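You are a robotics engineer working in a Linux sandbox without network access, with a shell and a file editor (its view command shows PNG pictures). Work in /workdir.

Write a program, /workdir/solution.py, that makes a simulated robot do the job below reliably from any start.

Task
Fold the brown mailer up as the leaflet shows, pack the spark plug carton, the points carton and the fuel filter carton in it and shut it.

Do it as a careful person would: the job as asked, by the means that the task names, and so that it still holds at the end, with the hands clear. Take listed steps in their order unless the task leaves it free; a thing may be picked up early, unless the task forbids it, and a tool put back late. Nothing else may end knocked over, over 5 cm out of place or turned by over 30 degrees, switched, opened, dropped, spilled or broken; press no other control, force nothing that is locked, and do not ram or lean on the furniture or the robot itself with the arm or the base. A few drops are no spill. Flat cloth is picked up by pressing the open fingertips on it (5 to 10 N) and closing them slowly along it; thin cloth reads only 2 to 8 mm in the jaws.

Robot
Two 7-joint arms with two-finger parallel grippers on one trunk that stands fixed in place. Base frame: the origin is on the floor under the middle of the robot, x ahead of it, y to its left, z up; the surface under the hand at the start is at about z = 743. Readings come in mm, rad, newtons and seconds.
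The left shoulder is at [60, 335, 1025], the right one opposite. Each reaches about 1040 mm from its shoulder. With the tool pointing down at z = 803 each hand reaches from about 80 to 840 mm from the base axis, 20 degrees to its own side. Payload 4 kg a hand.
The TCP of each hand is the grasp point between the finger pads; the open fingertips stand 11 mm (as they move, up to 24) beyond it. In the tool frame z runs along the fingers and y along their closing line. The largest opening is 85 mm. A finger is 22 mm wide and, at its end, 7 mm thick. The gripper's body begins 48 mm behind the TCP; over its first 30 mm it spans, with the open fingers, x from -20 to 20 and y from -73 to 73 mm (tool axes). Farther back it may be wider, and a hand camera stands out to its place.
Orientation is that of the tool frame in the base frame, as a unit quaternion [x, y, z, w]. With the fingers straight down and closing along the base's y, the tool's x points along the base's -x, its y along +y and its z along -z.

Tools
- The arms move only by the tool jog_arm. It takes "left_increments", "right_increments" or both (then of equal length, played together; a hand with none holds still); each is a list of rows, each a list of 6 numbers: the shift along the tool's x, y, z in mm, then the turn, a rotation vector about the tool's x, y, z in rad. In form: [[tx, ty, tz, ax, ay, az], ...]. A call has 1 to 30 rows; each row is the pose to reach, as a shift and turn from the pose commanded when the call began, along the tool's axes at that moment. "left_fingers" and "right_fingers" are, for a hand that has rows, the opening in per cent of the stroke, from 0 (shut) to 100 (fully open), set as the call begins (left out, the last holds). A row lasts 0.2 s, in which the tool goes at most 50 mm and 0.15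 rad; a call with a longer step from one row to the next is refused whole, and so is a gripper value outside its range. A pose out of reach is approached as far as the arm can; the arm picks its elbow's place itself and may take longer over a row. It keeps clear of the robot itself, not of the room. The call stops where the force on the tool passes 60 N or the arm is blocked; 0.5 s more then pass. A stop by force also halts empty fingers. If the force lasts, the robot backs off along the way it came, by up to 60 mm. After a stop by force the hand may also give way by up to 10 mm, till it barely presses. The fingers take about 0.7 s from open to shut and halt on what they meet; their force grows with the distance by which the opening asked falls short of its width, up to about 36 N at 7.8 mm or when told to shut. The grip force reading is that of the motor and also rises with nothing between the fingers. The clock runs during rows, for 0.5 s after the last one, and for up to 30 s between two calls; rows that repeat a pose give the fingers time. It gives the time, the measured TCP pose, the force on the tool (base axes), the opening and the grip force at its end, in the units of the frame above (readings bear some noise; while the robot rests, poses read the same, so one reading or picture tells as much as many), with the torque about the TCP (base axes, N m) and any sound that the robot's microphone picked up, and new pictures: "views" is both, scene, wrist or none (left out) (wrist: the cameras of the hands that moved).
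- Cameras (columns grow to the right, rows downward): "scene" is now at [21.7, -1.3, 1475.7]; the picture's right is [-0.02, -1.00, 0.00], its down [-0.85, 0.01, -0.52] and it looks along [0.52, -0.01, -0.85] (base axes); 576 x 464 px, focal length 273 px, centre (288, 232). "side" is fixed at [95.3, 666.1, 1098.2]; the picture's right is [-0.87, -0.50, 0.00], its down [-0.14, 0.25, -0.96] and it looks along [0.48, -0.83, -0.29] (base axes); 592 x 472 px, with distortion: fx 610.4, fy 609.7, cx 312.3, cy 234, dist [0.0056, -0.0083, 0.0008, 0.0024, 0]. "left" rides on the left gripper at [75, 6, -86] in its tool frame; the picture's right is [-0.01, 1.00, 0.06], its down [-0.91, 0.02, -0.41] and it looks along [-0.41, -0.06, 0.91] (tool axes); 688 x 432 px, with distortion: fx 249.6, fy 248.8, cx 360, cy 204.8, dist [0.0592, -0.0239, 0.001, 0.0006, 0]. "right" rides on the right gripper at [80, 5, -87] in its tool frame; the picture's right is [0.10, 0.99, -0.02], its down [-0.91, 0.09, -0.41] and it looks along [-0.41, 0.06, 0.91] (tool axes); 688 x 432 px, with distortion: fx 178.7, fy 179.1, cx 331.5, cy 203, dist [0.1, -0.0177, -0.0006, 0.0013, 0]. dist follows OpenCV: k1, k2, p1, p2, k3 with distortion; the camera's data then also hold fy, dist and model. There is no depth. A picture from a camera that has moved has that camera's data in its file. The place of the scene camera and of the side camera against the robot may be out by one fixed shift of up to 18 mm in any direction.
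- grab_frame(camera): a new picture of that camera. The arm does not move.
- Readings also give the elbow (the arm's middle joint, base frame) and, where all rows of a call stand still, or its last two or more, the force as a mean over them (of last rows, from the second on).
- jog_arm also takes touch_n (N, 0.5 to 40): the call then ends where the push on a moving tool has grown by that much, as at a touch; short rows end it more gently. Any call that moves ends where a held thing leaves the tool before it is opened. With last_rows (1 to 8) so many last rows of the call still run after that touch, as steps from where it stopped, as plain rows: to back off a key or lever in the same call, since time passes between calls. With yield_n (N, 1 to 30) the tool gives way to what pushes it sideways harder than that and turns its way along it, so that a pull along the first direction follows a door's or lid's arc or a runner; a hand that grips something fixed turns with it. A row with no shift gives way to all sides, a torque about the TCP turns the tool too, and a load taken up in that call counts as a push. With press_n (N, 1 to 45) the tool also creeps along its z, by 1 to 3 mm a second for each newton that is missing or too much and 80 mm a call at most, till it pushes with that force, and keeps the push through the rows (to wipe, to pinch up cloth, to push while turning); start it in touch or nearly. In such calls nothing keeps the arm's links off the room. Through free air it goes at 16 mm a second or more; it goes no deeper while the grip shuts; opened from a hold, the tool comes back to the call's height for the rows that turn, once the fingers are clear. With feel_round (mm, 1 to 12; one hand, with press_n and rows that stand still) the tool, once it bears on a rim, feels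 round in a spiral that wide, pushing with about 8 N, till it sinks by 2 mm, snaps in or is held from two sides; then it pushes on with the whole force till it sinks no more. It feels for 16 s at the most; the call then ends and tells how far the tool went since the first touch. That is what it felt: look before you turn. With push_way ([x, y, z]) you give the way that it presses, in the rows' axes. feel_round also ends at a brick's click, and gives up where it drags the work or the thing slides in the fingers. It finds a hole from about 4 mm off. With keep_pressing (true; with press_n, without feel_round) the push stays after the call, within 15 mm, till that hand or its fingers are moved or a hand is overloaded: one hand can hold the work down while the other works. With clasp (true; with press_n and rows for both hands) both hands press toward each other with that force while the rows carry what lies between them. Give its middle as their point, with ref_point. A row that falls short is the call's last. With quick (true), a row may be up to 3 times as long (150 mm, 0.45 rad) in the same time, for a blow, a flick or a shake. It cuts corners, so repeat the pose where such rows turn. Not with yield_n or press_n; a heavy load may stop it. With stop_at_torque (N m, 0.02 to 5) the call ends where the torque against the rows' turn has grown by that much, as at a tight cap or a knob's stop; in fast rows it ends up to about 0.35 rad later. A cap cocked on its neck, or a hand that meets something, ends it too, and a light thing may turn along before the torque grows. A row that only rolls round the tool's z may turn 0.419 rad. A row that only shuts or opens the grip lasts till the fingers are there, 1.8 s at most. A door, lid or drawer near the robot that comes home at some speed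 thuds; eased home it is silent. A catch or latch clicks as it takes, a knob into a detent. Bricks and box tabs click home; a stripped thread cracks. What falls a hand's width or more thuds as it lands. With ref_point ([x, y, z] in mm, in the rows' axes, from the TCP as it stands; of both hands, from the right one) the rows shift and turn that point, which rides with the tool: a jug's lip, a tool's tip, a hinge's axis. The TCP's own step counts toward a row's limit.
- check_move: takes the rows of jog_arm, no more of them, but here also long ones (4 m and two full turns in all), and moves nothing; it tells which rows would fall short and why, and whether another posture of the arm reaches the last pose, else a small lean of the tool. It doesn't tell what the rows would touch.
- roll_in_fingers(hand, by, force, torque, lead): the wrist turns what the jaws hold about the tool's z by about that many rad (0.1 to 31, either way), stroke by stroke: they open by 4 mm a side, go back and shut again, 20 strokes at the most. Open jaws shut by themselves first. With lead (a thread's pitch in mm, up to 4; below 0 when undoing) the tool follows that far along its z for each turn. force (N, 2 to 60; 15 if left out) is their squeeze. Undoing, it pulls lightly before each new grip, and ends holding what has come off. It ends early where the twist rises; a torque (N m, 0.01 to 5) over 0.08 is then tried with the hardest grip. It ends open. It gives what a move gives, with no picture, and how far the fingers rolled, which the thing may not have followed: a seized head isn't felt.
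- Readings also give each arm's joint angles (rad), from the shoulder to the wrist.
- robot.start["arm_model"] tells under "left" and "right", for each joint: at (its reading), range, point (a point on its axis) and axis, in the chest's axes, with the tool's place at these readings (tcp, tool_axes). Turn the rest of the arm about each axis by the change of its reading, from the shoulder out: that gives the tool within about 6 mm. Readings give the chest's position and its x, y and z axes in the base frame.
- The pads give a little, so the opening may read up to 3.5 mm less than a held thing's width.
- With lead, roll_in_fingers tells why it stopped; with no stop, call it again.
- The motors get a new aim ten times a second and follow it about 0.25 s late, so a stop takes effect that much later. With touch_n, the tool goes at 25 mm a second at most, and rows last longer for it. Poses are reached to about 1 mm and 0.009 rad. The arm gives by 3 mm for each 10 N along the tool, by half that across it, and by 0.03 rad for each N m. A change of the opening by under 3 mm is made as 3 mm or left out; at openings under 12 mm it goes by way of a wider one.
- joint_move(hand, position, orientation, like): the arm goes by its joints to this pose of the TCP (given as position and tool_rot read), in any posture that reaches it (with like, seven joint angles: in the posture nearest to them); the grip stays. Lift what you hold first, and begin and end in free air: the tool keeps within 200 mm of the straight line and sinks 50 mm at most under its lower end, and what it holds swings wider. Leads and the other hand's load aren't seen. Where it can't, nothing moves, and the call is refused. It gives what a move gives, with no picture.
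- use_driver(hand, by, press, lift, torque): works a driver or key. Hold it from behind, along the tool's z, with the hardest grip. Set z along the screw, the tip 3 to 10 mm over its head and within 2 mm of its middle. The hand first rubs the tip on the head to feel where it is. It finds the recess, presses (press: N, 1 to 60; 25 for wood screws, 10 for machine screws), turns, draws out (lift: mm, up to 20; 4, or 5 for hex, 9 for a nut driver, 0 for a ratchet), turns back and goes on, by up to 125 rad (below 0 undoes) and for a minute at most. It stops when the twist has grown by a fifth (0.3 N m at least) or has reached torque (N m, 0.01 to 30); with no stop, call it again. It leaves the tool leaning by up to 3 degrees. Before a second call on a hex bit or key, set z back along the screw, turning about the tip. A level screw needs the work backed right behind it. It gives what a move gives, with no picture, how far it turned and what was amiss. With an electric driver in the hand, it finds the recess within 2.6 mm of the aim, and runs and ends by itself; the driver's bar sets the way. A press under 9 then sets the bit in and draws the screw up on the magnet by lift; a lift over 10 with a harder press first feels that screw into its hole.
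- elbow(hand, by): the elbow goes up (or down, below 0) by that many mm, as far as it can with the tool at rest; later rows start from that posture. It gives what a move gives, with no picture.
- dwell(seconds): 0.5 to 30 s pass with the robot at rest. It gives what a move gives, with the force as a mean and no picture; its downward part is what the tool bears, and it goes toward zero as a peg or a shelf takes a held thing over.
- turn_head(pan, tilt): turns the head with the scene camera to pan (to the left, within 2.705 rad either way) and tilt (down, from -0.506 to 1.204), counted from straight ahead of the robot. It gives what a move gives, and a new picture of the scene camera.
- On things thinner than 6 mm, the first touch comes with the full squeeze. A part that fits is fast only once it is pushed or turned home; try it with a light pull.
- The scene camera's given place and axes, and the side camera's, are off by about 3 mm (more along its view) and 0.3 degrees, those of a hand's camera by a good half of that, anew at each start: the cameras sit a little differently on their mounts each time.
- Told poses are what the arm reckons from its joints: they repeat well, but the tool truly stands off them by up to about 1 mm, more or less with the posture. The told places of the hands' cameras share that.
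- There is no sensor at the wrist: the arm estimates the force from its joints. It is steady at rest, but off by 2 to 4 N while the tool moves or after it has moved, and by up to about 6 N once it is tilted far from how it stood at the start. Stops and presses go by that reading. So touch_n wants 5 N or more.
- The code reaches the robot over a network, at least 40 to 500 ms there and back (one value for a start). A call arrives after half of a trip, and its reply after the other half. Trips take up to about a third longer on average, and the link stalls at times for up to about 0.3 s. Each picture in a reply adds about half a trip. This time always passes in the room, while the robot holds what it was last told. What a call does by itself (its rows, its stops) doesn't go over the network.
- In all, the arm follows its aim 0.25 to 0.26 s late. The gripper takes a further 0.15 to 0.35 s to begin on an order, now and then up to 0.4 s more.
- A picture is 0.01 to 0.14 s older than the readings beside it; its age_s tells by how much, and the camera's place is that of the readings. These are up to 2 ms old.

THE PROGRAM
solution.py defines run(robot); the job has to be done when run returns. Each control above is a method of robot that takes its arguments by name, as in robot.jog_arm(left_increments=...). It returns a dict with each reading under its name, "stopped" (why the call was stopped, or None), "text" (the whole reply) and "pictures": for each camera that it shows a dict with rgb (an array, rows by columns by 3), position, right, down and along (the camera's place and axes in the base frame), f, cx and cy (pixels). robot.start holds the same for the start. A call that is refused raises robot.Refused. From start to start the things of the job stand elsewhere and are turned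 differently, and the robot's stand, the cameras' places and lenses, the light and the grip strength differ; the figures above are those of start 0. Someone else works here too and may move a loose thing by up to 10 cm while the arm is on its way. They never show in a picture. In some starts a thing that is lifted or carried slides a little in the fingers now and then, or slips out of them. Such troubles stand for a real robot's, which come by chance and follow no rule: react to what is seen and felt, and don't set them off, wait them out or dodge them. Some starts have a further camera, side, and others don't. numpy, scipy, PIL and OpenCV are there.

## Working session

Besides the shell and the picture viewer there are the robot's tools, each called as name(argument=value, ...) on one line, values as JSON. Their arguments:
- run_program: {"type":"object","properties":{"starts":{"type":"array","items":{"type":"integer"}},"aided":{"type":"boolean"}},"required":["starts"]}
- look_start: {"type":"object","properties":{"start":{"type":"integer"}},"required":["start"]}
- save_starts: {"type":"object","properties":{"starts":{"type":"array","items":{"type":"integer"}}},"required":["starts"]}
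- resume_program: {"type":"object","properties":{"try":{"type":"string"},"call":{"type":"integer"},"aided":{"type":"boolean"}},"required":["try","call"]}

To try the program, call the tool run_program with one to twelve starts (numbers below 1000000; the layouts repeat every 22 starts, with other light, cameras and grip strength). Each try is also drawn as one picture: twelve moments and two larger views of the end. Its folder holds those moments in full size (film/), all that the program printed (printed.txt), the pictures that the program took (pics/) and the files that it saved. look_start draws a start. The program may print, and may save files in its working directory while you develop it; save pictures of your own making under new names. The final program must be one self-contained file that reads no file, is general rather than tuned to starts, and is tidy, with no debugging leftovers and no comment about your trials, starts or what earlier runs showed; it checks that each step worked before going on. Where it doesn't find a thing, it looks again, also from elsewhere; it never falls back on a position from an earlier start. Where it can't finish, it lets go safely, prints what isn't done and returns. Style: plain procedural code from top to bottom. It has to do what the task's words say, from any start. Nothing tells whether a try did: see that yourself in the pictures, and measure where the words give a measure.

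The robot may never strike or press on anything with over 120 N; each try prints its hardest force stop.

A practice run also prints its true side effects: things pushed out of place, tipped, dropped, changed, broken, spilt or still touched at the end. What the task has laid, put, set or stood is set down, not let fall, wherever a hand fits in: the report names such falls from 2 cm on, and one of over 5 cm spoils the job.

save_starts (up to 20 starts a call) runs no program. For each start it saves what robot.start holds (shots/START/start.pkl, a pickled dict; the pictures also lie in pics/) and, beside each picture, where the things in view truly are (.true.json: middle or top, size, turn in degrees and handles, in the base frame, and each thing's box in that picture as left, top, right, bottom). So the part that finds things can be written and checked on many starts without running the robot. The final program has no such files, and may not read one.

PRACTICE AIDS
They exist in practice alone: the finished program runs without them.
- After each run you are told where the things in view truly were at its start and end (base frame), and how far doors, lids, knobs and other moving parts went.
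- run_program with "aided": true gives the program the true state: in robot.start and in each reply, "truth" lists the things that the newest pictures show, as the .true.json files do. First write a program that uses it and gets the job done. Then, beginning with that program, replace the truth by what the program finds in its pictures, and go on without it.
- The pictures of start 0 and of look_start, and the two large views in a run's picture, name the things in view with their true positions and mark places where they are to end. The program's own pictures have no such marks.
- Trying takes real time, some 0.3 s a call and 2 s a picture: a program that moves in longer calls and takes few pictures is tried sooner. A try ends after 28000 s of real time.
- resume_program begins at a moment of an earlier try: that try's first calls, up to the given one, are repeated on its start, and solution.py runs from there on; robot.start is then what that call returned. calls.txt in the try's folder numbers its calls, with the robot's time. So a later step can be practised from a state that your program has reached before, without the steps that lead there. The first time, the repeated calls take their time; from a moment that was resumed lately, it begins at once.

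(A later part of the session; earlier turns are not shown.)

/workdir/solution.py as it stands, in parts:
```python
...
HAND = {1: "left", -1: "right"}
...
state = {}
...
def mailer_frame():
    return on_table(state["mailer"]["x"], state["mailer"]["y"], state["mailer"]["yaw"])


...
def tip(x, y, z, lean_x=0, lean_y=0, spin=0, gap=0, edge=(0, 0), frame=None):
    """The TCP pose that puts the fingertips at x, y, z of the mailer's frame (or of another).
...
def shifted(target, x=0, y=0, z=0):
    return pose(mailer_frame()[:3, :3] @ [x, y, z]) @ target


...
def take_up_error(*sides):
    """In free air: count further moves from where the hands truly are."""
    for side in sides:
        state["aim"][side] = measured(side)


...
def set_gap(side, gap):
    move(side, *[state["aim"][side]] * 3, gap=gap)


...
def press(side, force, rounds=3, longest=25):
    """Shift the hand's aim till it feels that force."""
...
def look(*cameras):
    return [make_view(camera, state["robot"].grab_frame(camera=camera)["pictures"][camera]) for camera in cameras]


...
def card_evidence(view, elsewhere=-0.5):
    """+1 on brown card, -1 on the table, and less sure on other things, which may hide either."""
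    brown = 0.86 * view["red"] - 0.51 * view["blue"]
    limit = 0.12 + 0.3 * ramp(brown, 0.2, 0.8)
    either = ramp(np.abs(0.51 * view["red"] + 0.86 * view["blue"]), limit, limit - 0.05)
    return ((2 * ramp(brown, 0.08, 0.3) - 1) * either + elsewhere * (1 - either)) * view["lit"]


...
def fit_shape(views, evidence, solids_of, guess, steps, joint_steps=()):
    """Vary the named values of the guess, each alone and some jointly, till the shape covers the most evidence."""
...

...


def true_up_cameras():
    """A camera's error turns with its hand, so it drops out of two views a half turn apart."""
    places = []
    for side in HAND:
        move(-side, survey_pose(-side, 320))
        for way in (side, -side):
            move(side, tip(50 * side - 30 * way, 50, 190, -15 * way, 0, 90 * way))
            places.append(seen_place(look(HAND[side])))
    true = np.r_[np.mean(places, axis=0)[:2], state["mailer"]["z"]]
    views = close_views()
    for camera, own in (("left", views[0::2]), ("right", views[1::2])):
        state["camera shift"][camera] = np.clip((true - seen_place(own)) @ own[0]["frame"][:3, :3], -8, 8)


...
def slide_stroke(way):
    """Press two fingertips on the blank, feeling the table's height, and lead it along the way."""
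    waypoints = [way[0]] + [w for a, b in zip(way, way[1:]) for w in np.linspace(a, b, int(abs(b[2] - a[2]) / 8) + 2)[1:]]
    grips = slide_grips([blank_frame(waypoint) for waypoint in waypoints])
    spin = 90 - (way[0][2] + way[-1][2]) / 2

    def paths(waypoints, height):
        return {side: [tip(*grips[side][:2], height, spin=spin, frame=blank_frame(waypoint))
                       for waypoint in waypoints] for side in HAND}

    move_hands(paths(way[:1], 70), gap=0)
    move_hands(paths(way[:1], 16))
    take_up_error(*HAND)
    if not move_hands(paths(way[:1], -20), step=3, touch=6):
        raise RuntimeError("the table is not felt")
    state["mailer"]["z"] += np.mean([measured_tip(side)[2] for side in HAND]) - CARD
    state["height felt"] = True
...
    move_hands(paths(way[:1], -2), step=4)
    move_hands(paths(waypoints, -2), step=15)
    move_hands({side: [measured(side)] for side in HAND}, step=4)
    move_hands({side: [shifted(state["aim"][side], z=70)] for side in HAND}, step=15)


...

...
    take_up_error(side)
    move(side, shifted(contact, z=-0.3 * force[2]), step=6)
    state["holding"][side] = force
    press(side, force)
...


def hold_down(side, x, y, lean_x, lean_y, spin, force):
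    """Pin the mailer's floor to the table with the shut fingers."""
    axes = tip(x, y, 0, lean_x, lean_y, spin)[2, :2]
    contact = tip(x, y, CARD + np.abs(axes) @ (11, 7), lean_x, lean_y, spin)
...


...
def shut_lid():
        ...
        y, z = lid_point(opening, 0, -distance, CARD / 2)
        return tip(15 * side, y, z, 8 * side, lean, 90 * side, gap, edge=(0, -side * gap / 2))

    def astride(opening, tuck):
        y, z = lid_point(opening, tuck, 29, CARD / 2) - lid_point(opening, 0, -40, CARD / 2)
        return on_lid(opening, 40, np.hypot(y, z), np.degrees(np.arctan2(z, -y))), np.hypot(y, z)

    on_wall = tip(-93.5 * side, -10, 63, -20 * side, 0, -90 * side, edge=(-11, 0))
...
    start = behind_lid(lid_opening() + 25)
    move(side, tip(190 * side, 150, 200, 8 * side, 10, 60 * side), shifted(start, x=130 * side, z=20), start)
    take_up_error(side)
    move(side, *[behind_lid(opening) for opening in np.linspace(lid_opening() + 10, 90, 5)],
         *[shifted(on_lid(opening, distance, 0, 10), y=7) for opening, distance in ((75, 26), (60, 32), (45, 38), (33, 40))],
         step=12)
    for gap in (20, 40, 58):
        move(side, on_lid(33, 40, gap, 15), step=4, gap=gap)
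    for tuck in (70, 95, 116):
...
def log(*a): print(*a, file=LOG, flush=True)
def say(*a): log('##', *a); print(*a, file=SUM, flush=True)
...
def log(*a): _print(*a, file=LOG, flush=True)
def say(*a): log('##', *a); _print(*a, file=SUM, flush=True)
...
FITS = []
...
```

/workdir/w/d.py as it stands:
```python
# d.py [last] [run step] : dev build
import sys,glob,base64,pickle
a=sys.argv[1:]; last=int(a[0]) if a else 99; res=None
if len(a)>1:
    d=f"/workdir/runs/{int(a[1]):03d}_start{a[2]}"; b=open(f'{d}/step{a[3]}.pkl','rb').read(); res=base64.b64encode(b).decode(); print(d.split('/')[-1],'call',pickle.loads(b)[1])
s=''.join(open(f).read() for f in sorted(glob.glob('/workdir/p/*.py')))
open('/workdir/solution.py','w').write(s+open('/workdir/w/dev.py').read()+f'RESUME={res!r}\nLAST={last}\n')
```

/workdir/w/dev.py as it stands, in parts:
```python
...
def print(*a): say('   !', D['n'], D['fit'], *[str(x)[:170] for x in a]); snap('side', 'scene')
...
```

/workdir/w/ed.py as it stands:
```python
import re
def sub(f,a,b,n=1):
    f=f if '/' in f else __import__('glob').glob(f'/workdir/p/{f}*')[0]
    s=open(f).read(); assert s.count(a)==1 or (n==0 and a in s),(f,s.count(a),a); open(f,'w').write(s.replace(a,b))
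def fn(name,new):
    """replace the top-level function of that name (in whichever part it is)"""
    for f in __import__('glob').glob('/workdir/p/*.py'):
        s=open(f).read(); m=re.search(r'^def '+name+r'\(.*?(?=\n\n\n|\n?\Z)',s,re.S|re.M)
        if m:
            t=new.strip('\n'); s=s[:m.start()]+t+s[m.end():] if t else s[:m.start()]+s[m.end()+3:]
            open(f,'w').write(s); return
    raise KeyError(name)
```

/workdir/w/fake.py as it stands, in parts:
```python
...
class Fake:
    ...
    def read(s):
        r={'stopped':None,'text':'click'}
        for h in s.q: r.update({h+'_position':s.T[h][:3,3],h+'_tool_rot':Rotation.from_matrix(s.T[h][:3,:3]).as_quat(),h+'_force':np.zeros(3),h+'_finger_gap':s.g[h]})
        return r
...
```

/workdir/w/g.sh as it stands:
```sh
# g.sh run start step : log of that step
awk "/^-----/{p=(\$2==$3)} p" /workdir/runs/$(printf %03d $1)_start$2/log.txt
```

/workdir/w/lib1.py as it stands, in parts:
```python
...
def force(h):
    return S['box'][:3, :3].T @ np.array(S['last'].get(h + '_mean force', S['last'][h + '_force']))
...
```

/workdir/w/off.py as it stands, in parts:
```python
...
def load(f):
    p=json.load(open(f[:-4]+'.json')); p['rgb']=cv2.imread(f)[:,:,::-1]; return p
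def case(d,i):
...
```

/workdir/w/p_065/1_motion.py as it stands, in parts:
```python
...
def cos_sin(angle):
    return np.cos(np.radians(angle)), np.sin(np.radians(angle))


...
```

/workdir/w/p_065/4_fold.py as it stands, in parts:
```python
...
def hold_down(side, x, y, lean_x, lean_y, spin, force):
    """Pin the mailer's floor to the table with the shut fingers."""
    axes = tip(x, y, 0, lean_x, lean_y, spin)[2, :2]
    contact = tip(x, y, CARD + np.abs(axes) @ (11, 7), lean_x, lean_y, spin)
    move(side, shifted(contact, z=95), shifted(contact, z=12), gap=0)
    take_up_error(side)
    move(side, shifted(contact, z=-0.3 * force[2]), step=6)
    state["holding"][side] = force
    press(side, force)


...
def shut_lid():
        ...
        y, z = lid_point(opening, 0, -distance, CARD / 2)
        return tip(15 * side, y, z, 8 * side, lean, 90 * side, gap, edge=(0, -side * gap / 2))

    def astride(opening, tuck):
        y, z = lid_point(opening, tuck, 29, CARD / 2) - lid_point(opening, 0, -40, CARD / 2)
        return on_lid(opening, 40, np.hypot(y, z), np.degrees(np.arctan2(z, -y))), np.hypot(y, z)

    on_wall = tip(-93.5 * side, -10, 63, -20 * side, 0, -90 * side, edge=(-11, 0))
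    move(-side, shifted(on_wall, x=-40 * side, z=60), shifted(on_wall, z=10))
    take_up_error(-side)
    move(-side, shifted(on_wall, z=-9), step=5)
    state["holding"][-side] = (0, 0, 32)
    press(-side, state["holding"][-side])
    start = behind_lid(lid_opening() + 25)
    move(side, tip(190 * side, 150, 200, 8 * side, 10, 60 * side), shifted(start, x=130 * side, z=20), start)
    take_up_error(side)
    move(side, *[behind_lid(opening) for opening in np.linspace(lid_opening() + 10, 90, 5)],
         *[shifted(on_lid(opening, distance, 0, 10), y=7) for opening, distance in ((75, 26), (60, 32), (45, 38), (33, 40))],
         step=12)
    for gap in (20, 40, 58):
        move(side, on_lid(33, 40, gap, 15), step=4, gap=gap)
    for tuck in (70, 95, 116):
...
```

```bash
cd /workdir
cat > /tmp/e4.py <<'EOF'
import sys; sys.path.insert(0,'/workdir/w')
from ed import *
sub('3','def true_up_cameras():','''def check_unmoved(*sides):
    """Once a hand is on the mailer: make sure that it still lies where it was seen."""
    views = look(*[HAND[side] for side in sides])
    mailer = fit_shape(views, [card_evidence(view, 0) for view in views], mailer_solids, state["mailer"], {"x": 1, "y": 1})
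    if np.linalg.norm(mailer_frame()[:2, 3] - (mailer["x"], mailer["y"])) > 20:
        raise RuntimeError("the mailer has been moved")


def true_up_cameras():''')
sub('3','''    state["height felt"] = True
''','''    state["height felt"] = True
    check_unmoved(*HAND)
''')
sub('4','''    move(side, shifted(contact, z=95), shifted(contact, z=12), gap=0)
    take_up_error(side)
    move(side, shifted(contact, z=-0.3 * force[2]), step=6)
    state["holding"][side] = force
    press(side, force)
''','''    move(side, shifted(contact, z=95), gap=0)
    bear_down(side, contact, force)
''')
sub('4','def hold_down(side, x','''def bear_down(side, contact, force):
    if move(side, shifted(contact, z=12), step=5, touch=12):
        raise RuntimeError("something is in the hand's way")
    take_up_error(side)
    move(side, shifted(contact, z=-0.3 * force[2]), step=6)
    state["holding"][side] = force
    press(side, force)
    check_unmoved(-side)


def hold_down(side, x''')
sub('4','''    move(-side, shifted(on_wall, x=-40 * side, z=60), shifted(on_wall, z=10))
    take_up_error(-side)
    move(-side, shifted(on_wall, z=-9), step=5)
    state["holding"][-side] = (0, 0, 32)
    press(-side, state["holding"][-side])
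''','''    move(-side, shifted(on_wall, x=-40 * side, z=60))
    bear_down(-side, on_wall, (0, 0, 32))
''')
EOF
python /tmp/e4.py && cat > w/drop.py <<'EOF'
def check_unmoved(*sides):
    views = look(*[HAND[side] for side in sides]); ev = [card_evidence(view, 0) for view in views]; o = []
    FITS.append((D['n'], dict(state['mailer']), ('unmoved',), dict(state['mailer']), {n: dict(v) for n, v in D['T'].items()}, [v['dev'] for v in views]))
    m = fit_shape(views, ev, mailer_solids, state["mailer"], {"x": 1, "y": 1})
    log('   unmoved', round(float(np.linalg.norm(mailer_frame()[:2, 3] - (m["x"], m["y"])))))
DROPS = {625: {'spark plug': (150, True), 'points': (16, False)}, 565: {'points': (105, True), 'spark plug': (30, False)},
         652: {'fuel filter': (16, False), 'points': (135, True)}, 513: {'fuel filter': (-50, False), 'spark plug': (185, True)},
         501: {'spark plug': (85, True), 'fuel filter': (125, True)}, 431: {'points': (70, True), 'fuel filter': (160, True)}}
_move = move
def move(side, *targets, **k):
    f = sys._getframe(1)
    if 'drops' not in D:
        x = [t for t in state['robot'].start['truth'] if t['name'] == 'brown mailer'][0]['centre'][0]
        D['drops'] = dict(DROPS[min(DROPS, key=lambda v: abs(v - x))])
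    if f.f_code.co_name == 'pack_carton' and 'above' in f.f_locals and targets[0] is f.f_locals['above'] and f.f_locals['name'] in D['drops']:
        x, sided = D['drops'].pop(f.f_locals['name']); gap = f.f_locals['gap']
        _move(side, tip(x * side if sided else x, -20, 80, gap=gap), step=25)
        set_gap(side, gap + 12); set_gap(side, gap - 5); say('   drop', f.f_locals['name'], x, side)
    return _move(side, *targets, **k)
EOF
python w/d.py && cat w/drop.py >> solution.py && python -c "
import ast;ast.parse(open('/workdir/solution.py').read())"
```

```text
(no output)
```

run_program(starts=[63,48,34,23,31,38], aided=true)

```text
start 63: the program ran to its end; ended at 1046 s after 628 calls; force stops 0; side effects: pk points carton was dropped, not set down; points carton was let fall 6 cm into its place; picture: runs/066_start63/film.png
truly, at the start (base frame, mm): brown mailer middle [625.0, 1.0, 734.0], turned 88.0 degrees; spark plug carton middle [628.0, 432.0, 744.0], turned 163.0 degrees; brown mailer inside top [621.0, 1.0, 736.0], turned 88.0 degrees; points carton middle [882.0, -221.0, 745.0], turned 72.0 degrees; fuel filter carton middle [601.0, -294.0, 745.0], turned 161.0 degrees; brown mailer right back ear middle [544.0, 123.0, 734.0], turned to 0.0 degrees (shut 90.0, open 0.0); brown mailer right lid wing middle [458.0, 114.0, 734.0], turned to 0.0 degrees (shut 90.0, open 0.0); brown mailer right inner wall middle [630.0, 192.0, 734.0], turned to 0.0 degrees (shut 90.0, open 0.0); brown mailer right wall top middle [629.0, 161.0, 734.0], turned to 0.0 degrees (shut 90.0, open 0.0); brown mailer right outer wall middle [628.0, 128.0, 734.0], turned to -0.0 degrees (shut 90.0, open 0.0); brown mailer left back ear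 middle [537.0, -116.0, 734.0], turned to 0.0 degrees (shut 90.0, open 0.0); brown mailer left inner wall middle [619.0, -191.0, 734.0], turned to 0.0 degrees (shut 90.0, open 0.0); brown mailer left lid wing middle [451.0, -102.0, 734.0], turned to 0.0 degrees (shut 90.0, open 0.0); brown mailer left wall top middle [620.0, -159.0, 734.0], turned to 0.0 degrees (shut 90.0, open 0.0); brown mailer lid middle [455.0, 6.0, 734.0], turned to -0.0 degrees (shut 90.0, open 0.0); brown mailer back wall middle [539.0, 3.0, 734.0], turned to -0.0 degrees (shut 90.0, open 0.0)
truly, at the end (base frame, mm): brown mailer left wall top middle [545.0, -41.0, 792.0], turned to 94.3 degrees (shut 90.0, open 0.0); brown mailer right wall top middle [544.0, 150.0, 792.0], turned to 94.2 degrees (shut 90.0, open 0.0); brown mailer left outer wall middle [545.0, -44.0, 763.0], turned to 89.5 degrees (shut 90.0, open 0.0); brown mailer right outer wall middle [544.0, 153.0, 763.0], turned to 89.5 degrees (shut 90.0, open 0.0); brown mailer left lid wing middle [545.0, -29.0, 769.0], turned to 97.6 degrees (shut 90.0, open 0.0); brown mailer right lid wing middle [543.0, 139.0, 769.0], turned to 97.6 degrees (shut 90.0, open 0.0); brown mailer left inner wall middle [545.0, -37.0, 763.0], turned to 85.0 degrees (shut 90.0, open 0.0); brown mailer right inner wall middle [544.0, 146.0, 763.0], turned to 85.1 degrees (shut 90.0, open 0.0); brown mailer left front ear middle [577.0, -40.0, 762.0], turned to 89.5 degrees (shut 90.0, open 0.0); brown mailer lid middle [544.0, 55.0, 790.0], turned to 91.2 degrees (shut 90.0, open 0.0); brown mailer back wall middle [489.0, 54.0, 763.0], turned to 91.2 degrees (shut 90.0, open 0.0); brown mailer tuck flap middle [598.0, 55.0, 762.0], turned to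 88.3 degrees (shut 90.0, open 0.0); brown mailer front wall middle [601.0, 55.0, 763.0], turned to 89.2 degrees (shut 90.0, open 0.0)
truly, parts that move: brown mailer right back ear turns from 90 (shut) to 0 (open) degrees: 0 at the start, -78.6 to 161.1 on the way, 89.5 at the end; brown mailer right lid wing turns from 90 (shut) to 0 (open) degrees: 0 at the start, -0.3 to 172 on the way, 97.6 at the end; brown mailer right inner wall turns from 90 (shut) to 0 (open) degrees: 0 at the start, 0 to 110.3 on the way, 85.1 at the end; brown mailer right wall top turns from 90 (shut) to 0 (open) degrees: 0 at the start, 0 to 94.9 on the way, 94.2 at the end; brown mailer right outer wall turns from 90 (shut) to 0 (open) degrees: -0 at the start, -0 to 90.5 on the way, 89.5 at the end; brown mailer left back ear turns from 90 (shut) to 0 (open) degrees: 0 at the start, -78.6 to 161.1 on the way, 89.5 at the end; brown mailer left inner wall turns from 90 (shut) to 0 (open) degrees: 0 at the start, 0 to 107.6 on the way, 85 at the end; brown mailer left lid wing turns from 90 (shut) to 0 (open) degrees: 0 at the start, -0.1 to 172 on the way, 97.6 at the end

start 48: the program ran to its end; ended at 1190 s after 641 calls; force stops 0; side effects: none; picture: runs/066_start48/film.png
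truly, at the start (base frame, mm): brown mailer middle [565.0, 68.0, 737.0], turned 99.0 degrees; spark plug carton middle [593.0, -357.0, 748.0], turned 99.0 degrees; brown mailer inside top [561.0, 67.0, 739.0], turned 99.0 degrees; points carton middle [671.0, 442.0, 748.0], turned 66.0 degrees; fuel filter carton middle [680.0, -217.0, 748.0], turned -134.0 degrees; brown mailer right outer wall middle [545.0, 193.0, 737.0], turned to -0.0 degrees (shut 90.0, open 0.0); brown mailer right wall top middle [540.0, 225.0, 737.0], turned to 0.0 degrees (shut 90.0, open 0.0); brown mailer right back ear middle [463.0, 173.0, 737.0], turned to 0.0 degrees (shut 90.0, open 0.0); brown mailer right inner wall middle [535.0, 257.0, 737.0], turned to 0.0 degrees (shut 90.0, open 0.0); brown mailer right front ear middle [629.0, 199.0, 737.0], turned to -0.0 degrees (shut 90.0, open 0.0); brown mailer right lid wing middle [380.0, 148.0, 737.0], turned to 0.0 degrees (shut 90.0, open 0.0); brown mailer back wall middle [480.0, 54.0, 737.0], turned to -0.0 degrees (shut 90.0, open 0.0); brown mailer left inner wall middle [595.0, -122.0, 737.0], turned to 0.0 degrees (shut 90.0, open 0.0); brown mailer left back ear middle [500.0, -64.0, 737.0], turned to 0.0 degrees (shut 90.0, open 0.0); brown mailer left wall top middle [590.0, -90.0, 737.0], turned to 0.0 degrees (shut 90.0, open 0.0); brown mailer left lid wing middle [413.0, -66.0, 737.0], turned to 0.0 degrees (shut 90.0, open 0.0)
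truly, at the end (base frame, mm): brown mailer middle [539.0, 28.0, 737.0], turned 92.0 degrees; brown mailer right wall top middle [536.0, 123.0, 795.0], turned to 92.9 degrees (shut 90.0, open 0.0); brown mailer left wall top middle [541.0, -67.0, 795.0], turned to 93.0 degrees (shut 90.0, open 0.0); brown mailer right outer wall middle [536.0, 127.0, 767.0], turned to 89.5 degrees (shut 90.0, open 0.0); brown mailer left outer wall middle [541.0, -70.0, 767.0], turned to 89.5 degrees (shut 90.0, open 0.0); brown mailer right lid wing middle [536.0, 112.0, 772.0], turned to 98.8 degrees (shut 90.0, open 0.0); brown mailer right inner wall middle [536.0, 120.0, 766.0], turned to 86.4 degrees (shut 90.0, open 0.0); brown mailer left lid wing middle [540.0, -56.0, 772.0], turned to 98.3 degrees (shut 90.0, open 0.0); brown mailer left inner wall middle [541.0, -63.0, 766.0], turned to 86.2 degrees (shut 90.0, open 0.0); brown mailer lid middle [538.0, 28.0, 793.0], turned to 91.3 degrees (shut 90.0, open 0.0); brown mailer back wall middle [483.0, 27.0, 766.0], turned to 91.1 degrees (shut 90.0, open 0.0); brown mailer tuck flap middle [592.0, 30.0, 765.0], turned to 88.3 degrees (shut 90.0, open 0.0); brown mailer front wall middle [595.0, 30.0, 766.0], turned to 89.2 degrees (shut 90.0, open 0.0); leaflet middle [861.0, 81.0, 868.0], turned -93.0 degrees
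truly, parts that move: brown mailer right outer wall turns from 90 (shut) to 0 (open) degrees: -0 at the start, -0 to 90.5 on the way, 89.5 at the end; brown mailer right wall top turns from 90 (shut) to 0 (open) degrees: 0 at the start, 0 to 94 on the way, 92.9 at the end; brown mailer right back ear turns from 90 (shut) to 0 (open) degrees: 0 at the start, -78.9 to 163.1 on the way, 89.5 at the end; brown mailer right inner wall turns from 90 (shut) to 0 (open) degrees: 0 at the start, 0 to 109.8 on the way, 86.4 at the end; brown mailer right front ear turns from 90 (shut) to 0 (open) degrees: -0 at the start, -78.3 to 162.7 on the way, 89.5 at the end; brown mailer right lid wing turns from 90 (shut) to 0 (open) degrees: 0 at the start, 0 to 172 on the way, 98.8 at the end; brown mailer back wall turns from 90 (shut) to 0 (open) degrees: -0 at the start, -0 to 161.2 on the way, 91.1 at the end; brown mailer left inner wall turns from 90 (shut) to 0 (open) degrees: 0 at the start, 0 to 110.8 on the way, 86.2 at the end

start 34: the program ran to its end; ended at 1071 s after 586 calls; force stops 0; side effects: pk filter carton was dropped, not set down; fuel filter carton was let fall 7 cm into its place; picture: runs/066_start34/film.png
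truly, at the start (base frame, mm): brown mailer middle [652.0, -52.0, 743.0], turned 60.0 degrees; spark plug carton middle [735.0, -290.0, 753.0], turned 34.0 degrees; brown mailer inside top [649.0, -50.0, 744.0], turned 60.0 degrees; points carton middle [635.0, -404.0, 753.0], turned -71.0 degrees; fuel filter carton middle [539.0, 237.0, 753.0], turned 108.0 degrees; brown mailer tuck flap middle [435.0, 72.0, 743.0], turned to -0.0 degrees (shut 90.0, open 0.0); brown mailer lid middle [505.0, 32.0, 743.0], turned to -0.0 degrees (shut 90.0, open 0.0); brown mailer left inner wall middle [557.0, -219.0, 743.0], turned to 0.0 degrees (shut 90.0, open 0.0); brown mailer right lid wing middle [558.0, 126.0, 743.0], turned to 0.0 degrees (shut 90.0, open 0.0); brown mailer left wall top middle [573.0, -191.0, 743.0], turned to 0.0 degrees (shut 90.0, open 0.0); brown mailer left outer wall middle [589.0, -163.0, 743.0], turned to -0.0 degrees (shut 90.0, open 0.0); brown mailer left back ear middle [519.0, -114.0, 743.0], turned to 0.0 degrees (shut 90.0, open 0.0); brown mailer left lid wing middle [450.0, -61.0, 743.0], turned to 0.0 degrees (shut 90.0, open 0.0); brown mailer back wall middle [578.0, -10.0, 743.0], turned to -0.0 degrees (shut 90.0, open 0.0); brown mailer right back ear middle [639.0, 93.0, 743.0], turned to 0.0 degrees (shut 90.0, open 0.0); brown mailer left front ear middle [665.0, -198.0, 743.0], turned to -0.0 degrees (shut 90.0, open 0.0)
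truly, at the end (base frame, mm): brown mailer right wall top middle [537.0, 80.0, 801.0], turned to 93.9 degrees (shut 90.0, open 0.0); brown mailer left wall top middle [521.0, -110.0, 801.0], turned to 93.5 degrees (shut 90.0, open 0.0); brown mailer right outer wall middle [538.0, 83.0, 772.0], turned to 89.5 degrees (shut 90.0, open 0.0); brown mailer left outer wall middle [521.0, -113.0, 772.0], turned to 89.5 degrees (shut 90.0, open 0.0); brown mailer right lid wing middle [536.0, 69.0, 778.0], turned to 98.5 degrees (shut 90.0, open 0.0); brown mailer left lid wing middle [522.0, -99.0, 778.0], turned to 98.4 degrees (shut 90.0, open 0.0); brown mailer right inner wall middle [537.0, 76.0, 772.0], turned to 85.4 degrees (shut 90.0, open 0.0); brown mailer left inner wall middle [522.0, -106.0, 772.0], turned to 85.8 degrees (shut 90.0, open 0.0); brown mailer lid middle [529.0, -15.0, 799.0], turned to 91.2 degrees (shut 90.0, open 0.0); brown mailer back wall middle [474.0, -10.0, 772.0], turned to 91.2 degrees (shut 90.0, open 0.0); brown mailer tuck flap middle [583.0, -19.0, 771.0], turned to 88.4 degrees (shut 90.0, open 0.0); brown mailer front wall middle [586.0, -20.0, 772.0], turned to 89.2 degrees (shut 90.0, open 0.0)
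truly, parts that move: brown mailer tuck flap turns from 90 (shut) to 0 (open) degrees: -0 at the start, -1.2 to 114.8 on the way, 88.4 at the end; brown mailer lid turns from 90 (shut) to 0 (open) degrees: -0 at the start, -82.9 to 91.2 on the way, 91.2 at the end; brown mailer left inner wall turns from 90 (shut) to 0 (open) degrees: 0 at the start, 0 to 109.4 on the way, 85.8 at the end; brown mailer right lid wing turns from 90 (shut) to 0 (open) degrees: 0 at the start, -0.2 to 172 on the way, 98.5 at the end; brown mailer left wall top turns from 90 (shut) to 0 (open) degrees: 0 at the start, 0 to 98.3 on the way, 93.5 at the end; brown mailer left outer wall turns from 90 (shut) to 0 (open) degrees: -0 at the start, -0 to 90.5 on the way, 89.5 at the end; brown mailer left back ear turns from 90 (shut) to 0 (open) degrees: 0 at the start, -78.5 to 164.5 on the way, 89.8 at the end; brown mailer left lid wing turns from 90 (shut) to 0 (open) degrees: 0 at the start, -0.4 to 172 on the way, 98.4 at the end

start 23: the program ran to its end; ended at 1151 s after 738 calls; force stops 0; side effects: fuel filter carton was let fall 4 cm into its place; picture: runs/066_start23/film.png
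truly, at the start (base frame, mm): brown mailer middle [513.0, -11.0, 744.0], turned -116.0 degrees; spark plug carton middle [590.0, 294.0, 754.0], turned -105.0 degrees; brown mailer inside top [517.0, -13.0, 745.0], turned -116.0 degrees; points carton middle [427.0, -378.0, 754.0], turned -80.0 degrees; fuel filter carton middle [542.0, -361.0, 754.0], turned -149.0 degrees; brown mailer left front ear middle [489.0, 134.0, 744.0], turned to -0.0 degrees (shut 90.0, open 0.0); brown mailer left outer wall middle [569.0, 104.0, 744.0], turned to -0.0 degrees (shut 90.0, open 0.0); brown mailer left wall top middle [583.0, 133.0, 744.0], turned to 0.0 degrees (shut 90.0, open 0.0); brown mailer left inner wall middle [596.0, 162.0, 744.0], turned to 0.0 degrees (shut 90.0, open 0.0); brown mailer left back ear middle [641.0, 60.0, 744.0], turned to 0.0 degrees (shut 90.0, open 0.0); brown mailer front wall middle [436.0, 26.0, 744.0], turned to 0.0 degrees (shut 90.0, open 0.0); brown mailer back wall middle [590.0, -48.0, 744.0], turned to -0.0 degrees (shut 90.0, open 0.0); brown mailer left lid wing middle [714.0, 12.0, 744.0], turned to 0.0 degrees (shut 90.0, open 0.0); brown mailer right inner wall middle [430.0, -184.0, 744.0], turned to 0.0 degrees (shut 90.0, open 0.0); brown mailer right back ear middle [537.0, -155.0, 744.0], turned to 0.0 degrees (shut 90.0, open 0.0); brown mailer right lid wing middle [619.0, -183.0, 744.0], turned to 0.0 degrees (shut 90.0, open 0.0)
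truly, at the end (base frame, mm): brown mailer middle [537.0, 31.0, 744.0], turned 99.0 degrees; spark plug carton middle [542.0, -29.0, 757.0], turned -171.0 degrees; brown mailer inside top [533.0, 30.0, 745.0], turned 99.0 degrees; points carton middle [512.0, 41.0, 757.0], turned -83.0 degrees; fuel filter carton middle [562.0, -20.0, 781.0], turned -81.0 degrees; brown mailer left lid wing middle [474.0, -64.0, 858.0], turned to 96.9 degrees (shut 90.0, open 0.0); brown mailer right lid wing middle [449.0, 102.0, 858.0], turned to 98.5 degrees (shut 90.0, open 0.0); brown mailer right wall top middle [523.0, 125.0, 802.0], turned to 92.8 degrees (shut 90.0, open 0.0); brown mailer left wall top middle [551.0, -64.0, 802.0], turned to 91.3 degrees (shut 90.0, open 0.0); brown mailer right outer wall middle [522.0, 128.0, 773.0], turned to 89.5 degrees (shut 90.0, open 0.0); brown mailer right back ear middle [491.0, 120.0, 772.0], turned to 89.5 degrees (shut 90.0, open 0.0); brown mailer left outer wall middle [552.0, -67.0, 773.0], turned to 89.5 degrees (shut 90.0, open 0.0); brown mailer right inner wall middle [523.0, 121.0, 773.0], turned to 86.5 degrees (shut 90.0, open 0.0); brown mailer left back ear middle [520.0, -68.0, 772.0], turned to 89.5 degrees (shut 90.0, open 0.0); brown mailer left inner wall middle [551.0, -60.0, 773.0], turned to 88.0 degrees (shut 90.0, open 0.0); brown mailer right front ear middle [554.0, 129.0, 772.0], turned to 89.5 degrees (shut 90.0, open 0.0)
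truly, parts that move: brown mailer left front ear turns from 90 (shut) to 0 (open) degrees: -0 at the start, -77.4 to 161.1 on the way, 89.5 at the end; brown mailer left outer wall turns from 90 (shut) to 0 (open) degrees: -0 at the start, -0 to 90.4 on the way, 89.5 at the end; brown mailer left wall top turns from 90 (shut) to 0 (open) degrees: 0 at the start, 0 to 98.1 on the way, 91.3 at the end; brown mailer left inner wall turns from 90 (shut) to 0 (open) degrees: 0 at the start, 0 to 107.9 on the way, 88 at the end; brown mailer left back ear turns from 90 (shut) to 0 (open) degrees: 0 at the start, -78.2 to 162.1 on the way, 89.5 at the end; brown mailer front wall turns from 90 (shut) to 0 (open) degrees: 0 at the start, 0 to 160.7 on the way, 89.5 at the end; brown mailer back wall turns from 90 (shut) to 0 (open) degrees: -0 at the start, -0 to 160.9 on the way, 90 at the end; brown mailer left lid wing turns from 90 (shut) to 0 (open) degrees: 0 at the start, 0 to 172 on the way, 96.9 at the end

start 31: the program ran to its end; ended at 1121 s after 653 calls; force stops 0; side effects: spark plug carton was let fall 3 cm into its place; picture: runs/066_start31/film.png
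truly, at the start (base frame, mm): brown mailer middle [501.0, -200.0, 735.0], turned -97.0 degrees; spark plug carton middle [648.0, -537.0, 746.0], turned -98.0 degrees; brown mailer inside top [505.0, -201.0, 737.0], turned -97.0 degrees; points carton middle [642.0, -419.0, 746.0], turned -22.0 degrees; fuel filter carton middle [496.0, 112.0, 747.0], turned -106.0 degrees; brown mailer right inner wall middle [477.0, -390.0, 735.0], turned to 0.0 degrees (shut 90.0, open 0.0); brown mailer right wall top middle [481.0, -359.0, 735.0], turned to 0.0 degrees (shut 90.0, open 0.0); brown mailer right back ear middle [570.0, -329.0, 735.0], turned to 0.0 degrees (shut 90.0, open 0.0); brown mailer right outer wall middle [485.0, -327.0, 735.0], turned to -0.0 degrees (shut 90.0, open 0.0); brown mailer right lid wing middle [657.0, -328.0, 735.0], turned to 0.0 degrees (shut 90.0, open 0.0); brown mailer left front ear middle [432.0, -71.0, 735.0], turned to -0.0 degrees (shut 90.0, open 0.0); brown mailer right front ear middle [403.0, -309.0, 735.0], turned to -0.0 degrees (shut 90.0, open 0.0); brown mailer left wall top middle [520.0, -42.0, 735.0], turned to 0.0 degrees (shut 90.0, open 0.0); brown mailer left outer wall middle [516.0, -74.0, 735.0], turned to -0.0 degrees (shut 90.0, open 0.0); brown mailer left inner wall middle [524.0, -10.0, 735.0], turned to 0.0 degrees (shut 90.0, open 0.0); brown mailer front wall middle [416.0, -190.0, 735.0], turned to 0.0 degrees (shut 90.0, open 0.0)
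truly, at the end (base frame, mm): brown mailer middle [534.0, -72.0, 735.0], turned 90.0 degrees; spark plug carton middle [546.0, -147.0, 749.0], turned 4.0 degrees; brown mailer inside top [530.0, -72.0, 737.0], turned 90.0 degrees; points carton middle [525.0, -516.0, 746.0], turned -22.0 degrees; fuel filter carton middle [437.0, 292.0, 747.0], turned -106.0 degrees; brown mailer left lid wing middle [457.0, -157.0, 850.0], turned to 98.2 degrees (shut 90.0, open 0.0); brown mailer right lid wing middle [456.0, 11.0, 850.0], turned to 98.3 degrees (shut 90.0, open 0.0); brown mailer left wall top middle [535.0, -168.0, 793.0], turned to 93.9 degrees (shut 90.0, open 0.0); brown mailer right wall top middle [533.0, 23.0, 793.0], turned to 92.8 degrees (shut 90.0, open 0.0); brown mailer left outer wall middle [535.0, -171.0, 765.0], turned to 89.5 degrees (shut 90.0, open 0.0); brown mailer right outer wall middle [533.0, 26.0, 765.0], turned to 89.5 degrees (shut 90.0, open 0.0); brown mailer left back ear middle [503.0, -168.0, 763.0], turned to 89.5 degrees (shut 90.0, open 0.0); brown mailer left inner wall middle [534.0, -164.0, 765.0], turned to 85.3 degrees (shut 90.0, open 0.0); brown mailer right back ear middle [501.0, 23.0, 763.0], turned to 89.5 degrees (shut 90.0, open 0.0); brown mailer right inner wall middle [533.0, 19.0, 765.0], turned to 86.5 degrees (shut 90.0, open 0.0); brown mailer left front ear middle [566.0, -167.0, 763.0], turned to 89.5 degrees (shut 90.0, open 0.0)
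truly, parts that move: brown mailer right inner wall turns from 90 (shut) to 0 (open) degrees: 0 at the start, 0 to 109.7 on the way, 86.5 at the end; brown mailer right wall top turns from 90 (shut) to 0 (open) degrees: 0 at the start, 0 to 93.9 on the way, 92.8 at the end; brown mailer right back ear turns from 90 (shut) to 0 (open) degrees: 0 at the start, -78.2 to 160.4 on the way, 89.5 at the end; brown mailer right outer wall turns from 90 (shut) to 0 (open) degrees: -0 at the start, -0 to 90.6 on the way, 89.5 at the end; brown mailer right lid wing turns from 90 (shut) to 0 (open) degrees: 0 at the start, -0.2 to 172 on the way, 98.3 at the end; brown mailer left front ear turns from 90 (shut) to 0 (open) degrees: -0 at the start, -78.2 to 163.3 on the way, 89.5 at the end; brown mailer right front ear turns from 90 (shut) to 0 (open) degrees: -0 at the start, -78.2 to 163.1 on the way, 89.5 at the end; brown mailer left wall top turns from 90 (shut) to 0 (open) degrees: 0 at the start, 0 to 95.9 on the way, 93.9 at the end

start 38: the program ran to its end; ended at 1222 s after 657 calls; force stops 0; side effects: none; picture: runs/066_start38/film.png
truly, at the start (base frame, mm): brown mailer middle [431.0, -1.0, 734.0], turned -74.0 degrees; spark plug carton middle [431.0, -304.0, 745.0], turned -23.0 degrees; brown mailer inside top [435.0, 1.0, 736.0], turned -74.0 degrees; points carton middle [582.0, 307.0, 745.0], turned -120.0 degrees; fuel filter carton middle [534.0, -333.0, 745.0], turned 65.0 degrees; brown mailer right inner wall middle [485.0, -184.0, 734.0], turned to 0.0 degrees (shut 90.0, open 0.0); brown mailer right wall top middle [476.0, -154.0, 734.0], turned to 0.0 degrees (shut 90.0, open 0.0); brown mailer left lid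 wing middle [564.0, 151.0, 734.0], turned to 0.0 degrees (shut 90.0, open 0.0); brown mailer left back ear middle [478.0, 138.0, 734.0], turned to 0.0 degrees (shut 90.0, open 0.0); brown mailer right outer wall middle [467.0, -123.0, 734.0], turned to -0.0 degrees (shut 90.0, open 0.0); brown mailer right front ear middle [384.0, -139.0, 734.0], turned to -0.0 degrees (shut 90.0, open 0.0); brown mailer left outer wall middle [395.0, 122.0, 734.0], turned to -0.0 degrees (shut 90.0, open 0.0); brown mailer left wall top middle [386.0, 153.0, 734.0], turned to 0.0 degrees (shut 90.0, open 0.0); brown mailer lid middle [593.0, 47.0, 734.0], turned to -0.0 degrees (shut 90.0, open 0.0); brown mailer back wall middle [513.0, 24.0, 734.0], turned to -0.0 degrees (shut 90.0, open 0.0); brown mailer right back ear middle [545.0, -92.0, 734.0], turned to 0.0 degrees (shut 90.0, open 0.0)
truly, at the end (base frame, mm): brown mailer right wall top middle [521.0, 85.0, 792.0], turned to 92.7 degrees (shut 90.0, open 0.0); brown mailer left wall top middle [511.0, -105.0, 792.0], turned to 93.9 degrees (shut 90.0, open 0.0); brown mailer right outer wall middle [521.0, 89.0, 764.0], turned to 89.5 degrees (shut 90.0, open 0.0); brown mailer left outer wall middle [511.0, -108.0, 764.0], turned to 89.5 degrees (shut 90.0, open 0.0); brown mailer right lid wing middle [520.0, 74.0, 769.0], turned to 97.6 degrees (shut 90.0, open 0.0); brown mailer right inner wall middle [521.0, 82.0, 764.0], turned to 86.6 degrees (shut 90.0, open 0.0); brown mailer left lid wing middle [511.0, -93.0, 769.0], turned to 98.6 degrees (shut 90.0, open 0.0); brown mailer left inner wall middle [511.0, -101.0, 763.0], turned to 85.4 degrees (shut 90.0, open 0.0); brown mailer lid middle [516.0, -10.0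, 790.0], turned to 91.2 degrees (shut 90.0, open 0.0); brown mailer back wall middle [460.0, -7.0, 764.0], turned to 91.2 degrees (shut 90.0, open 0.0); brown mailer tuck flap middle [570.0, -13.0, 762.0], turned to 88.4 degrees (shut 90.0, open 0.0); brown mailer front wall middle [573.0, -13.0, 763.0], turned to 89.2 degrees (shut 90.0, open 0.0); leaflet middle [826.0, -136.0, 866.0], turned -91.0 degrees
truly, parts that move: brown mailer right inner wall turns from 90 (shut) to 0 (open) degrees: 0 at the start, 0 to 109.5 on the way, 86.6 at the end; brown mailer right wall top turns from 90 (shut) to 0 (open) degrees: 0 at the start, 0 to 94 on the way, 92.7 at the end; brown mailer left lid wing turns from 90 (shut) to 0 (open) degrees: 0 at the start, -0.4 to 172 on the way, 98.6 at the end; brown mailer left back ear turns from 90 (shut) to 0 (open) degrees: 0 at the start, -77.9 to 163.8 on the way, 89.5 at the end; brown mailer right outer wall turns from 90 (shut) to 0 (open) degrees: -0 at the start, -0 to 90.5 on the way, 89.5 at the end; brown mailer right front ear turns from 90 (shut) to 0 (open) degrees: -0 at the start, -77.5 to 161.3 on the way, 89.5 at the end; brown mailer left outer wall turns from 90 (shut) to 0 (open) degrees: -0 at the start, -0.1 to 90.5 on the way, 89.5 at the end; brown mailer left wall top turns from 90 (shut) to 0 (open) degrees: 0 at the start, 0 to 98.2 on the way, 93.9 at the end
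```

```bash
cd /workdir
for d in runs/066*; do echo "== $(basename $d) unmoved: $(grep unmoved $d/log.txt | awk '{print $2}' | tr '\n' ' ')"; grep -E '!|FAILED|NOFIT|^end|drop' $d/sum.txt | sed -E 's/m0\.[0-9]+ err\([^)]*\)( [a-zA-Z]+=[-0-9]+\/[-0-9]+)*//' | cut -c1-170; done
```

```text
== 066_start23 unmoved: 2 2 2 2 2 1 3 0 1 1 0 0 0 1 
   drop spark plug 185 1
   ! 463  Did not manage to pack the spark plug carton.
   drop fuel filter -50 -1
   ! 562  Did not manage to pack the fuel filter carton.
   ! 600  Broke off trying to pack the fuel filter carton: the fuel filter carton can't be picked up
   ! 618  Did not manage to pack the fuel filter carton.
   ! 656  Broke off trying to pack the fuel filter carton: the fuel filter carton can't be picked up
   ! 674  Did not manage to pack the fuel filter carton.
   ! 712  Broke off trying to pack the fuel filter carton: the fuel filter carton can't be picked up
   ! 730  Did not manage to pack the fuel filter carton.
12@534 pack the fuel fi lEL385  FAILED gave up
end Lwing=97 Rwing=98 lid=-40 tuck=64 s-60,4,13 p14,23,13 f-54,-17,37
== 066_start31 unmoved: 2 3 2 2 2 0 4 0 0 0 0 3 2 2 
   drop spark plug 85 -1
   ! 477  Did not manage to pack the spark plug carton.
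   ! 515  Broke off trying to pack the spark plug carton: the spark plug carton can't be picked up
   ! 533  Did not manage to pack the spark plug carton.
   ! 571  Broke off trying to pack the spark plug carton: the spark plug carton can't be picked up
   ! 589  Did not manage to pack the spark plug carton.
   ! 627  Broke off trying to pack the spark plug carton: the spark plug carton can't be picked up
   ! 645  Did not manage to pack the spark plug carton.
10@449 pack the spark p rEL387  FAILED gave up
end Rwing=98 lid=-40 tuck=64 Lwing=98 s-75,-12,14 p-444,9,11 f364,97,12
== 066_start34 unmoved: 4 3 2 1 4 0 2 1 0 2 1 2 1 
   drop points 135 -1
   ! 479  Did not manage to pack the points carton.
   drop fuel filter 16 1
end Rwing=98 Lwing=98 s-57,4,13 p17,26,13 f16,-19,13
== 066_start38 unmoved: 2 0 3 2 1 4 0 0 0 2 1 1 1 1 
   drop points 70 1
   ! 498  Did not manage to pack the points carton.
   drop fuel filter 160 -1
   ! 568  Did not manage to pack the fuel filter carton.
end Lwing=99 Rwing=98 s-57,2,14 p16,24,14 f15,-23,14
== 066_start48 unmoved: 2 1 1 2 0 1 2 1 1 1 2 1 
   drop spark plug 30 -1
   ! 461  Did not manage to pack the spark plug carton.
   drop points 105 1
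   ! 534  Did not manage to pack the points carton.
end Rwing=99 Lwing=98 s-57,4,14 p16,26,14 f14,-21,14
== 066_start63 unmoved: 1 2 1 4 0 2 2 0 1 1 1 1 
   drop spark plug 150 1
   ! 434  Did not manage to pack the spark plug carton.
   drop points 16 -1
   ! 519  Did not manage to pack the points carton.
end Rwing=98 Lwing=98 s-57,1,13 p16,25,14 f15,-22,14
```

```bash
cd /workdir && sh w/g.sh 66 63 11 | awk '/drop/{p=1} p' | grep -v -E "close_vie|go:" | cut -c1-150 | head -50
```

```text
##    drop points 16 -1
509 pack_cart:1262 r(16,27,87) F(1,1,0) g49/0  
510 pack_cart:1268 r(-199,-20,107) F(0,0,1) g49/0  
   fit m0.03 err(0.0,-0.5,-0.4,-0.6) front=89/90 back=89/90 lid=-39/-40
   carton points err(2.0,-2.0,0.0) size 51.4,40.2 / [54.0, 39.0, 25.0]
##    ! 519 m0.03 err(0.0,-0.5,-0.4,-0.6) front=89/90 back=89/90 lid=-39/-40 Did not manage to pack the points carton.
522 hover_ove:707 l(240,-18,230) F(0,-2,-3) r(-261,-15,230) F(-1,2,0)  
523 hover_ove:708 l(14,6,119) F(-1,-1,-1) g85/0  
   carton points err(-3.0,0.0,0.0) size 55.8,37.4 / [54.0, 39.0, 25.0]
525 hover_ove:708 l(14,10,95) F(-1,0,-2) g85/0  
   carton points err(-3.0,-0.5,0.0) size 55.8,37.0 / [54.0, 39.0, 25.0]
527 pick_cart:768 l(15,-18,31) F(1,0,-2) g76/0  
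528 pick_cart:770 l(16,-19,5) F(0,-1,0) g76/0  
529 pick_cart:772 l(15,-18,5) F(0,2,-4) g55/6  
530 pick_cart:772 l(15,-19,5) F(0,0,-2) g54/13  
531 pick_cart:775 l(15,-19,17) F(-1,0,-6) g54/13  p[565,69,760,90,0]
532 park_cart:853 l(172,-202,17) F(-1,0,-4) g54/12  p[748,227,760,90,0]
533 set_down:785 l(172,-202,4) F(0,-1,-2) g54/13  p[748,228,747,90,0]
534 set_down:786 l(172,-202,5) F(-1,0,-1) g63/0  p[747,228,745,91,0]
535 park_cart:858 l(172,-201,125) F(1,0,-2) g63/0  
536 hover_ove:707 l(239,-16,230) F(-1,-1,-2) g63/0 r(-261,-16,229) F(-4,0,0)  
537 hover_ove:708 l(173,-178,120) F(0,-1,-3) g85/0  
   carton points err(0.5,0.5,-0.2) size 55.4,42.6 / [54.0, 39.0, 25.0]
539 hover_ove:708 l(173,-181,64) F(-1,-1,-2) g85/0  
   carton points err(0.0,-0.5,0.5) size 55.4,42.2 / [54.0, 39.0, 25.0]
541 pick_cart:768 l(172,-205,33) F(0,1,-2) g75/0  
542 pick_cart:770 l(171,-203,2) F(-1,2,0) g75/0  
543 pick_cart:772 l(171,-203,3) F(-2,-1,0) g54/4  
544 pick_cart:772 l(171,-203,3) F(-2,-1,0) g54/13  
545 pick_cart:775 l(171,-203,14) F(0,1,-4) g54/13  p[747,227,757,91,0]
546 pack_cart:1257 l(171,-203,102) F(0,-1,-1) g54/14  p[748,226,844,91,0]
547 pack_cart:1258 l(199,-19,104) F(0,-2,-2) g54/13 r(-180,9,160) F(-1,-1,2)  p[563,253,846,90,0]
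   fit m0.02 err(0.5,-0.5,-0.4,-0.2) front=89/90 back=89/90 lid=-38/-40
550 pack_cart:1262 l(15,27,86) F(1,-2,-4) g54/13  p[518,69,828,90,0]
551 pack_cart:1265 l(17,26,13) F(-1,-1,-4) g54/13 stopped in row 20 (left hand): TOUCH p[519,71,755,90,0]
552 pack_cart:1267 l(17,26,13) F(-1,-1,-3) g63/0  p[520,71,748,92,0]
553 pack_cart:1268 l(199,-21,106) F(0,-2,-3) g63/0  
   fit m0.03 err(0.0,-0.5,-0.4,-0.4) front=89/90 back=89/90 lid=-39/-40
   carton points err(1.5,-2.0,-1.0) size 51.4,39.8 / [54.0, 39.0, 25.0]
## 11@477 pack the points  m0.03 err(0.0,-0.5,-0.4,-0.4) front=89/90 back=89/90 lid=-39/-40 
```

```bash
cd /workdir && cat > /tmp/c2.py <<'EOF'
rng=np.random.default_rng(0)
for d in ('/workdir/runs/066_start48','/workdir/runs/066_start31'):
    F=pickle.load(open(d+'/fits.pkl','rb')); o=[]
    for i,f in enumerate(F):
        if f[2]==('unmoved',):
            V=case(d,i)[0]; ev=[card_evidence(v,0) for v in V]; r=[]
            for k in range(6):
                a=rng.uniform(0,360); s=rng.uniform(40,100)*np.array(cos_sin(a)); g={**state['mailer'],'x':state['mailer']['x']+s[0],'y':state['mailer']['y']+s[1]}
                m=fit_shape(V,ev,mailer_solids,g,{'x':1,'y':1}); r.append(np.hypot(m['x']-g['x'],m['y']-g['y']))
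            o.append(sum(v>20 for v in r))
    print(d,[int(v) for v in o])
EOF
python w/off.py "$(cat /tmp/c2.py)"; echo "pack lowering: tip z at end"; for d in runs/06[2-6]*; do grep -E "pack_cart.*TOUCH" $d/log.txt | sed -E 's/.* [lr]\([-0-9]+,[-0-9]+,([-0-9]+)\) F\([-0-9]+,[-0-9]+,([-0-9]+)\) g([0-9]+).*/\3:\1:\2/' ; done | sort -n | tr '\n' ' '; echo; echo pick; grep -E "pick_cart.*TOUCH" runs/06[2-5]*/log.txt | cut -c1-140 | head; echo setdown;  grep -hE "set_down.*TOUCH" -A1 runs/06[2-6]*/log.txt | grep -v TOUCH | grep '\[' | wc -l; echo bear; grep -hE "bear_down.*TOUCH" runs/066*/log.txt | head -3
```

```text
/workdir/runs/066_start48 [6, 6, 6, 6, 6, 6, 6, 6, 6, 6, 6, 6]
/workdir/runs/066_start31 [6, 6, 6, 6, 6, 6, 6, 6, 6, 6, 6, 6, 6, 6]
pack lowering: tip z at end
23:14:-1 23:14:3 23:14:4 24:14:0 24:14:1 24:15:3 24:18:1 25:24:0 26:17:-1 51:13:4 54:13:-4 54:8:3 54:8:4 54:9:1 54:9:3 55:8:0 56:7:1 56:8:0 57:13:-2 57:8:2 57:8:3 58:7:0 59:8:1 66:5:2 66:5:2 71:8:1 72:7:1 74:27:1 74:27:2 74:28:2 74:28:3 
pick
runs/065_start19/log.txt:30 pick_cart:762 r(-293,14,23) F(1,0,1) g58/0 stopped in row 5 (right hand): TOUCH 
setdown
0
bear
```

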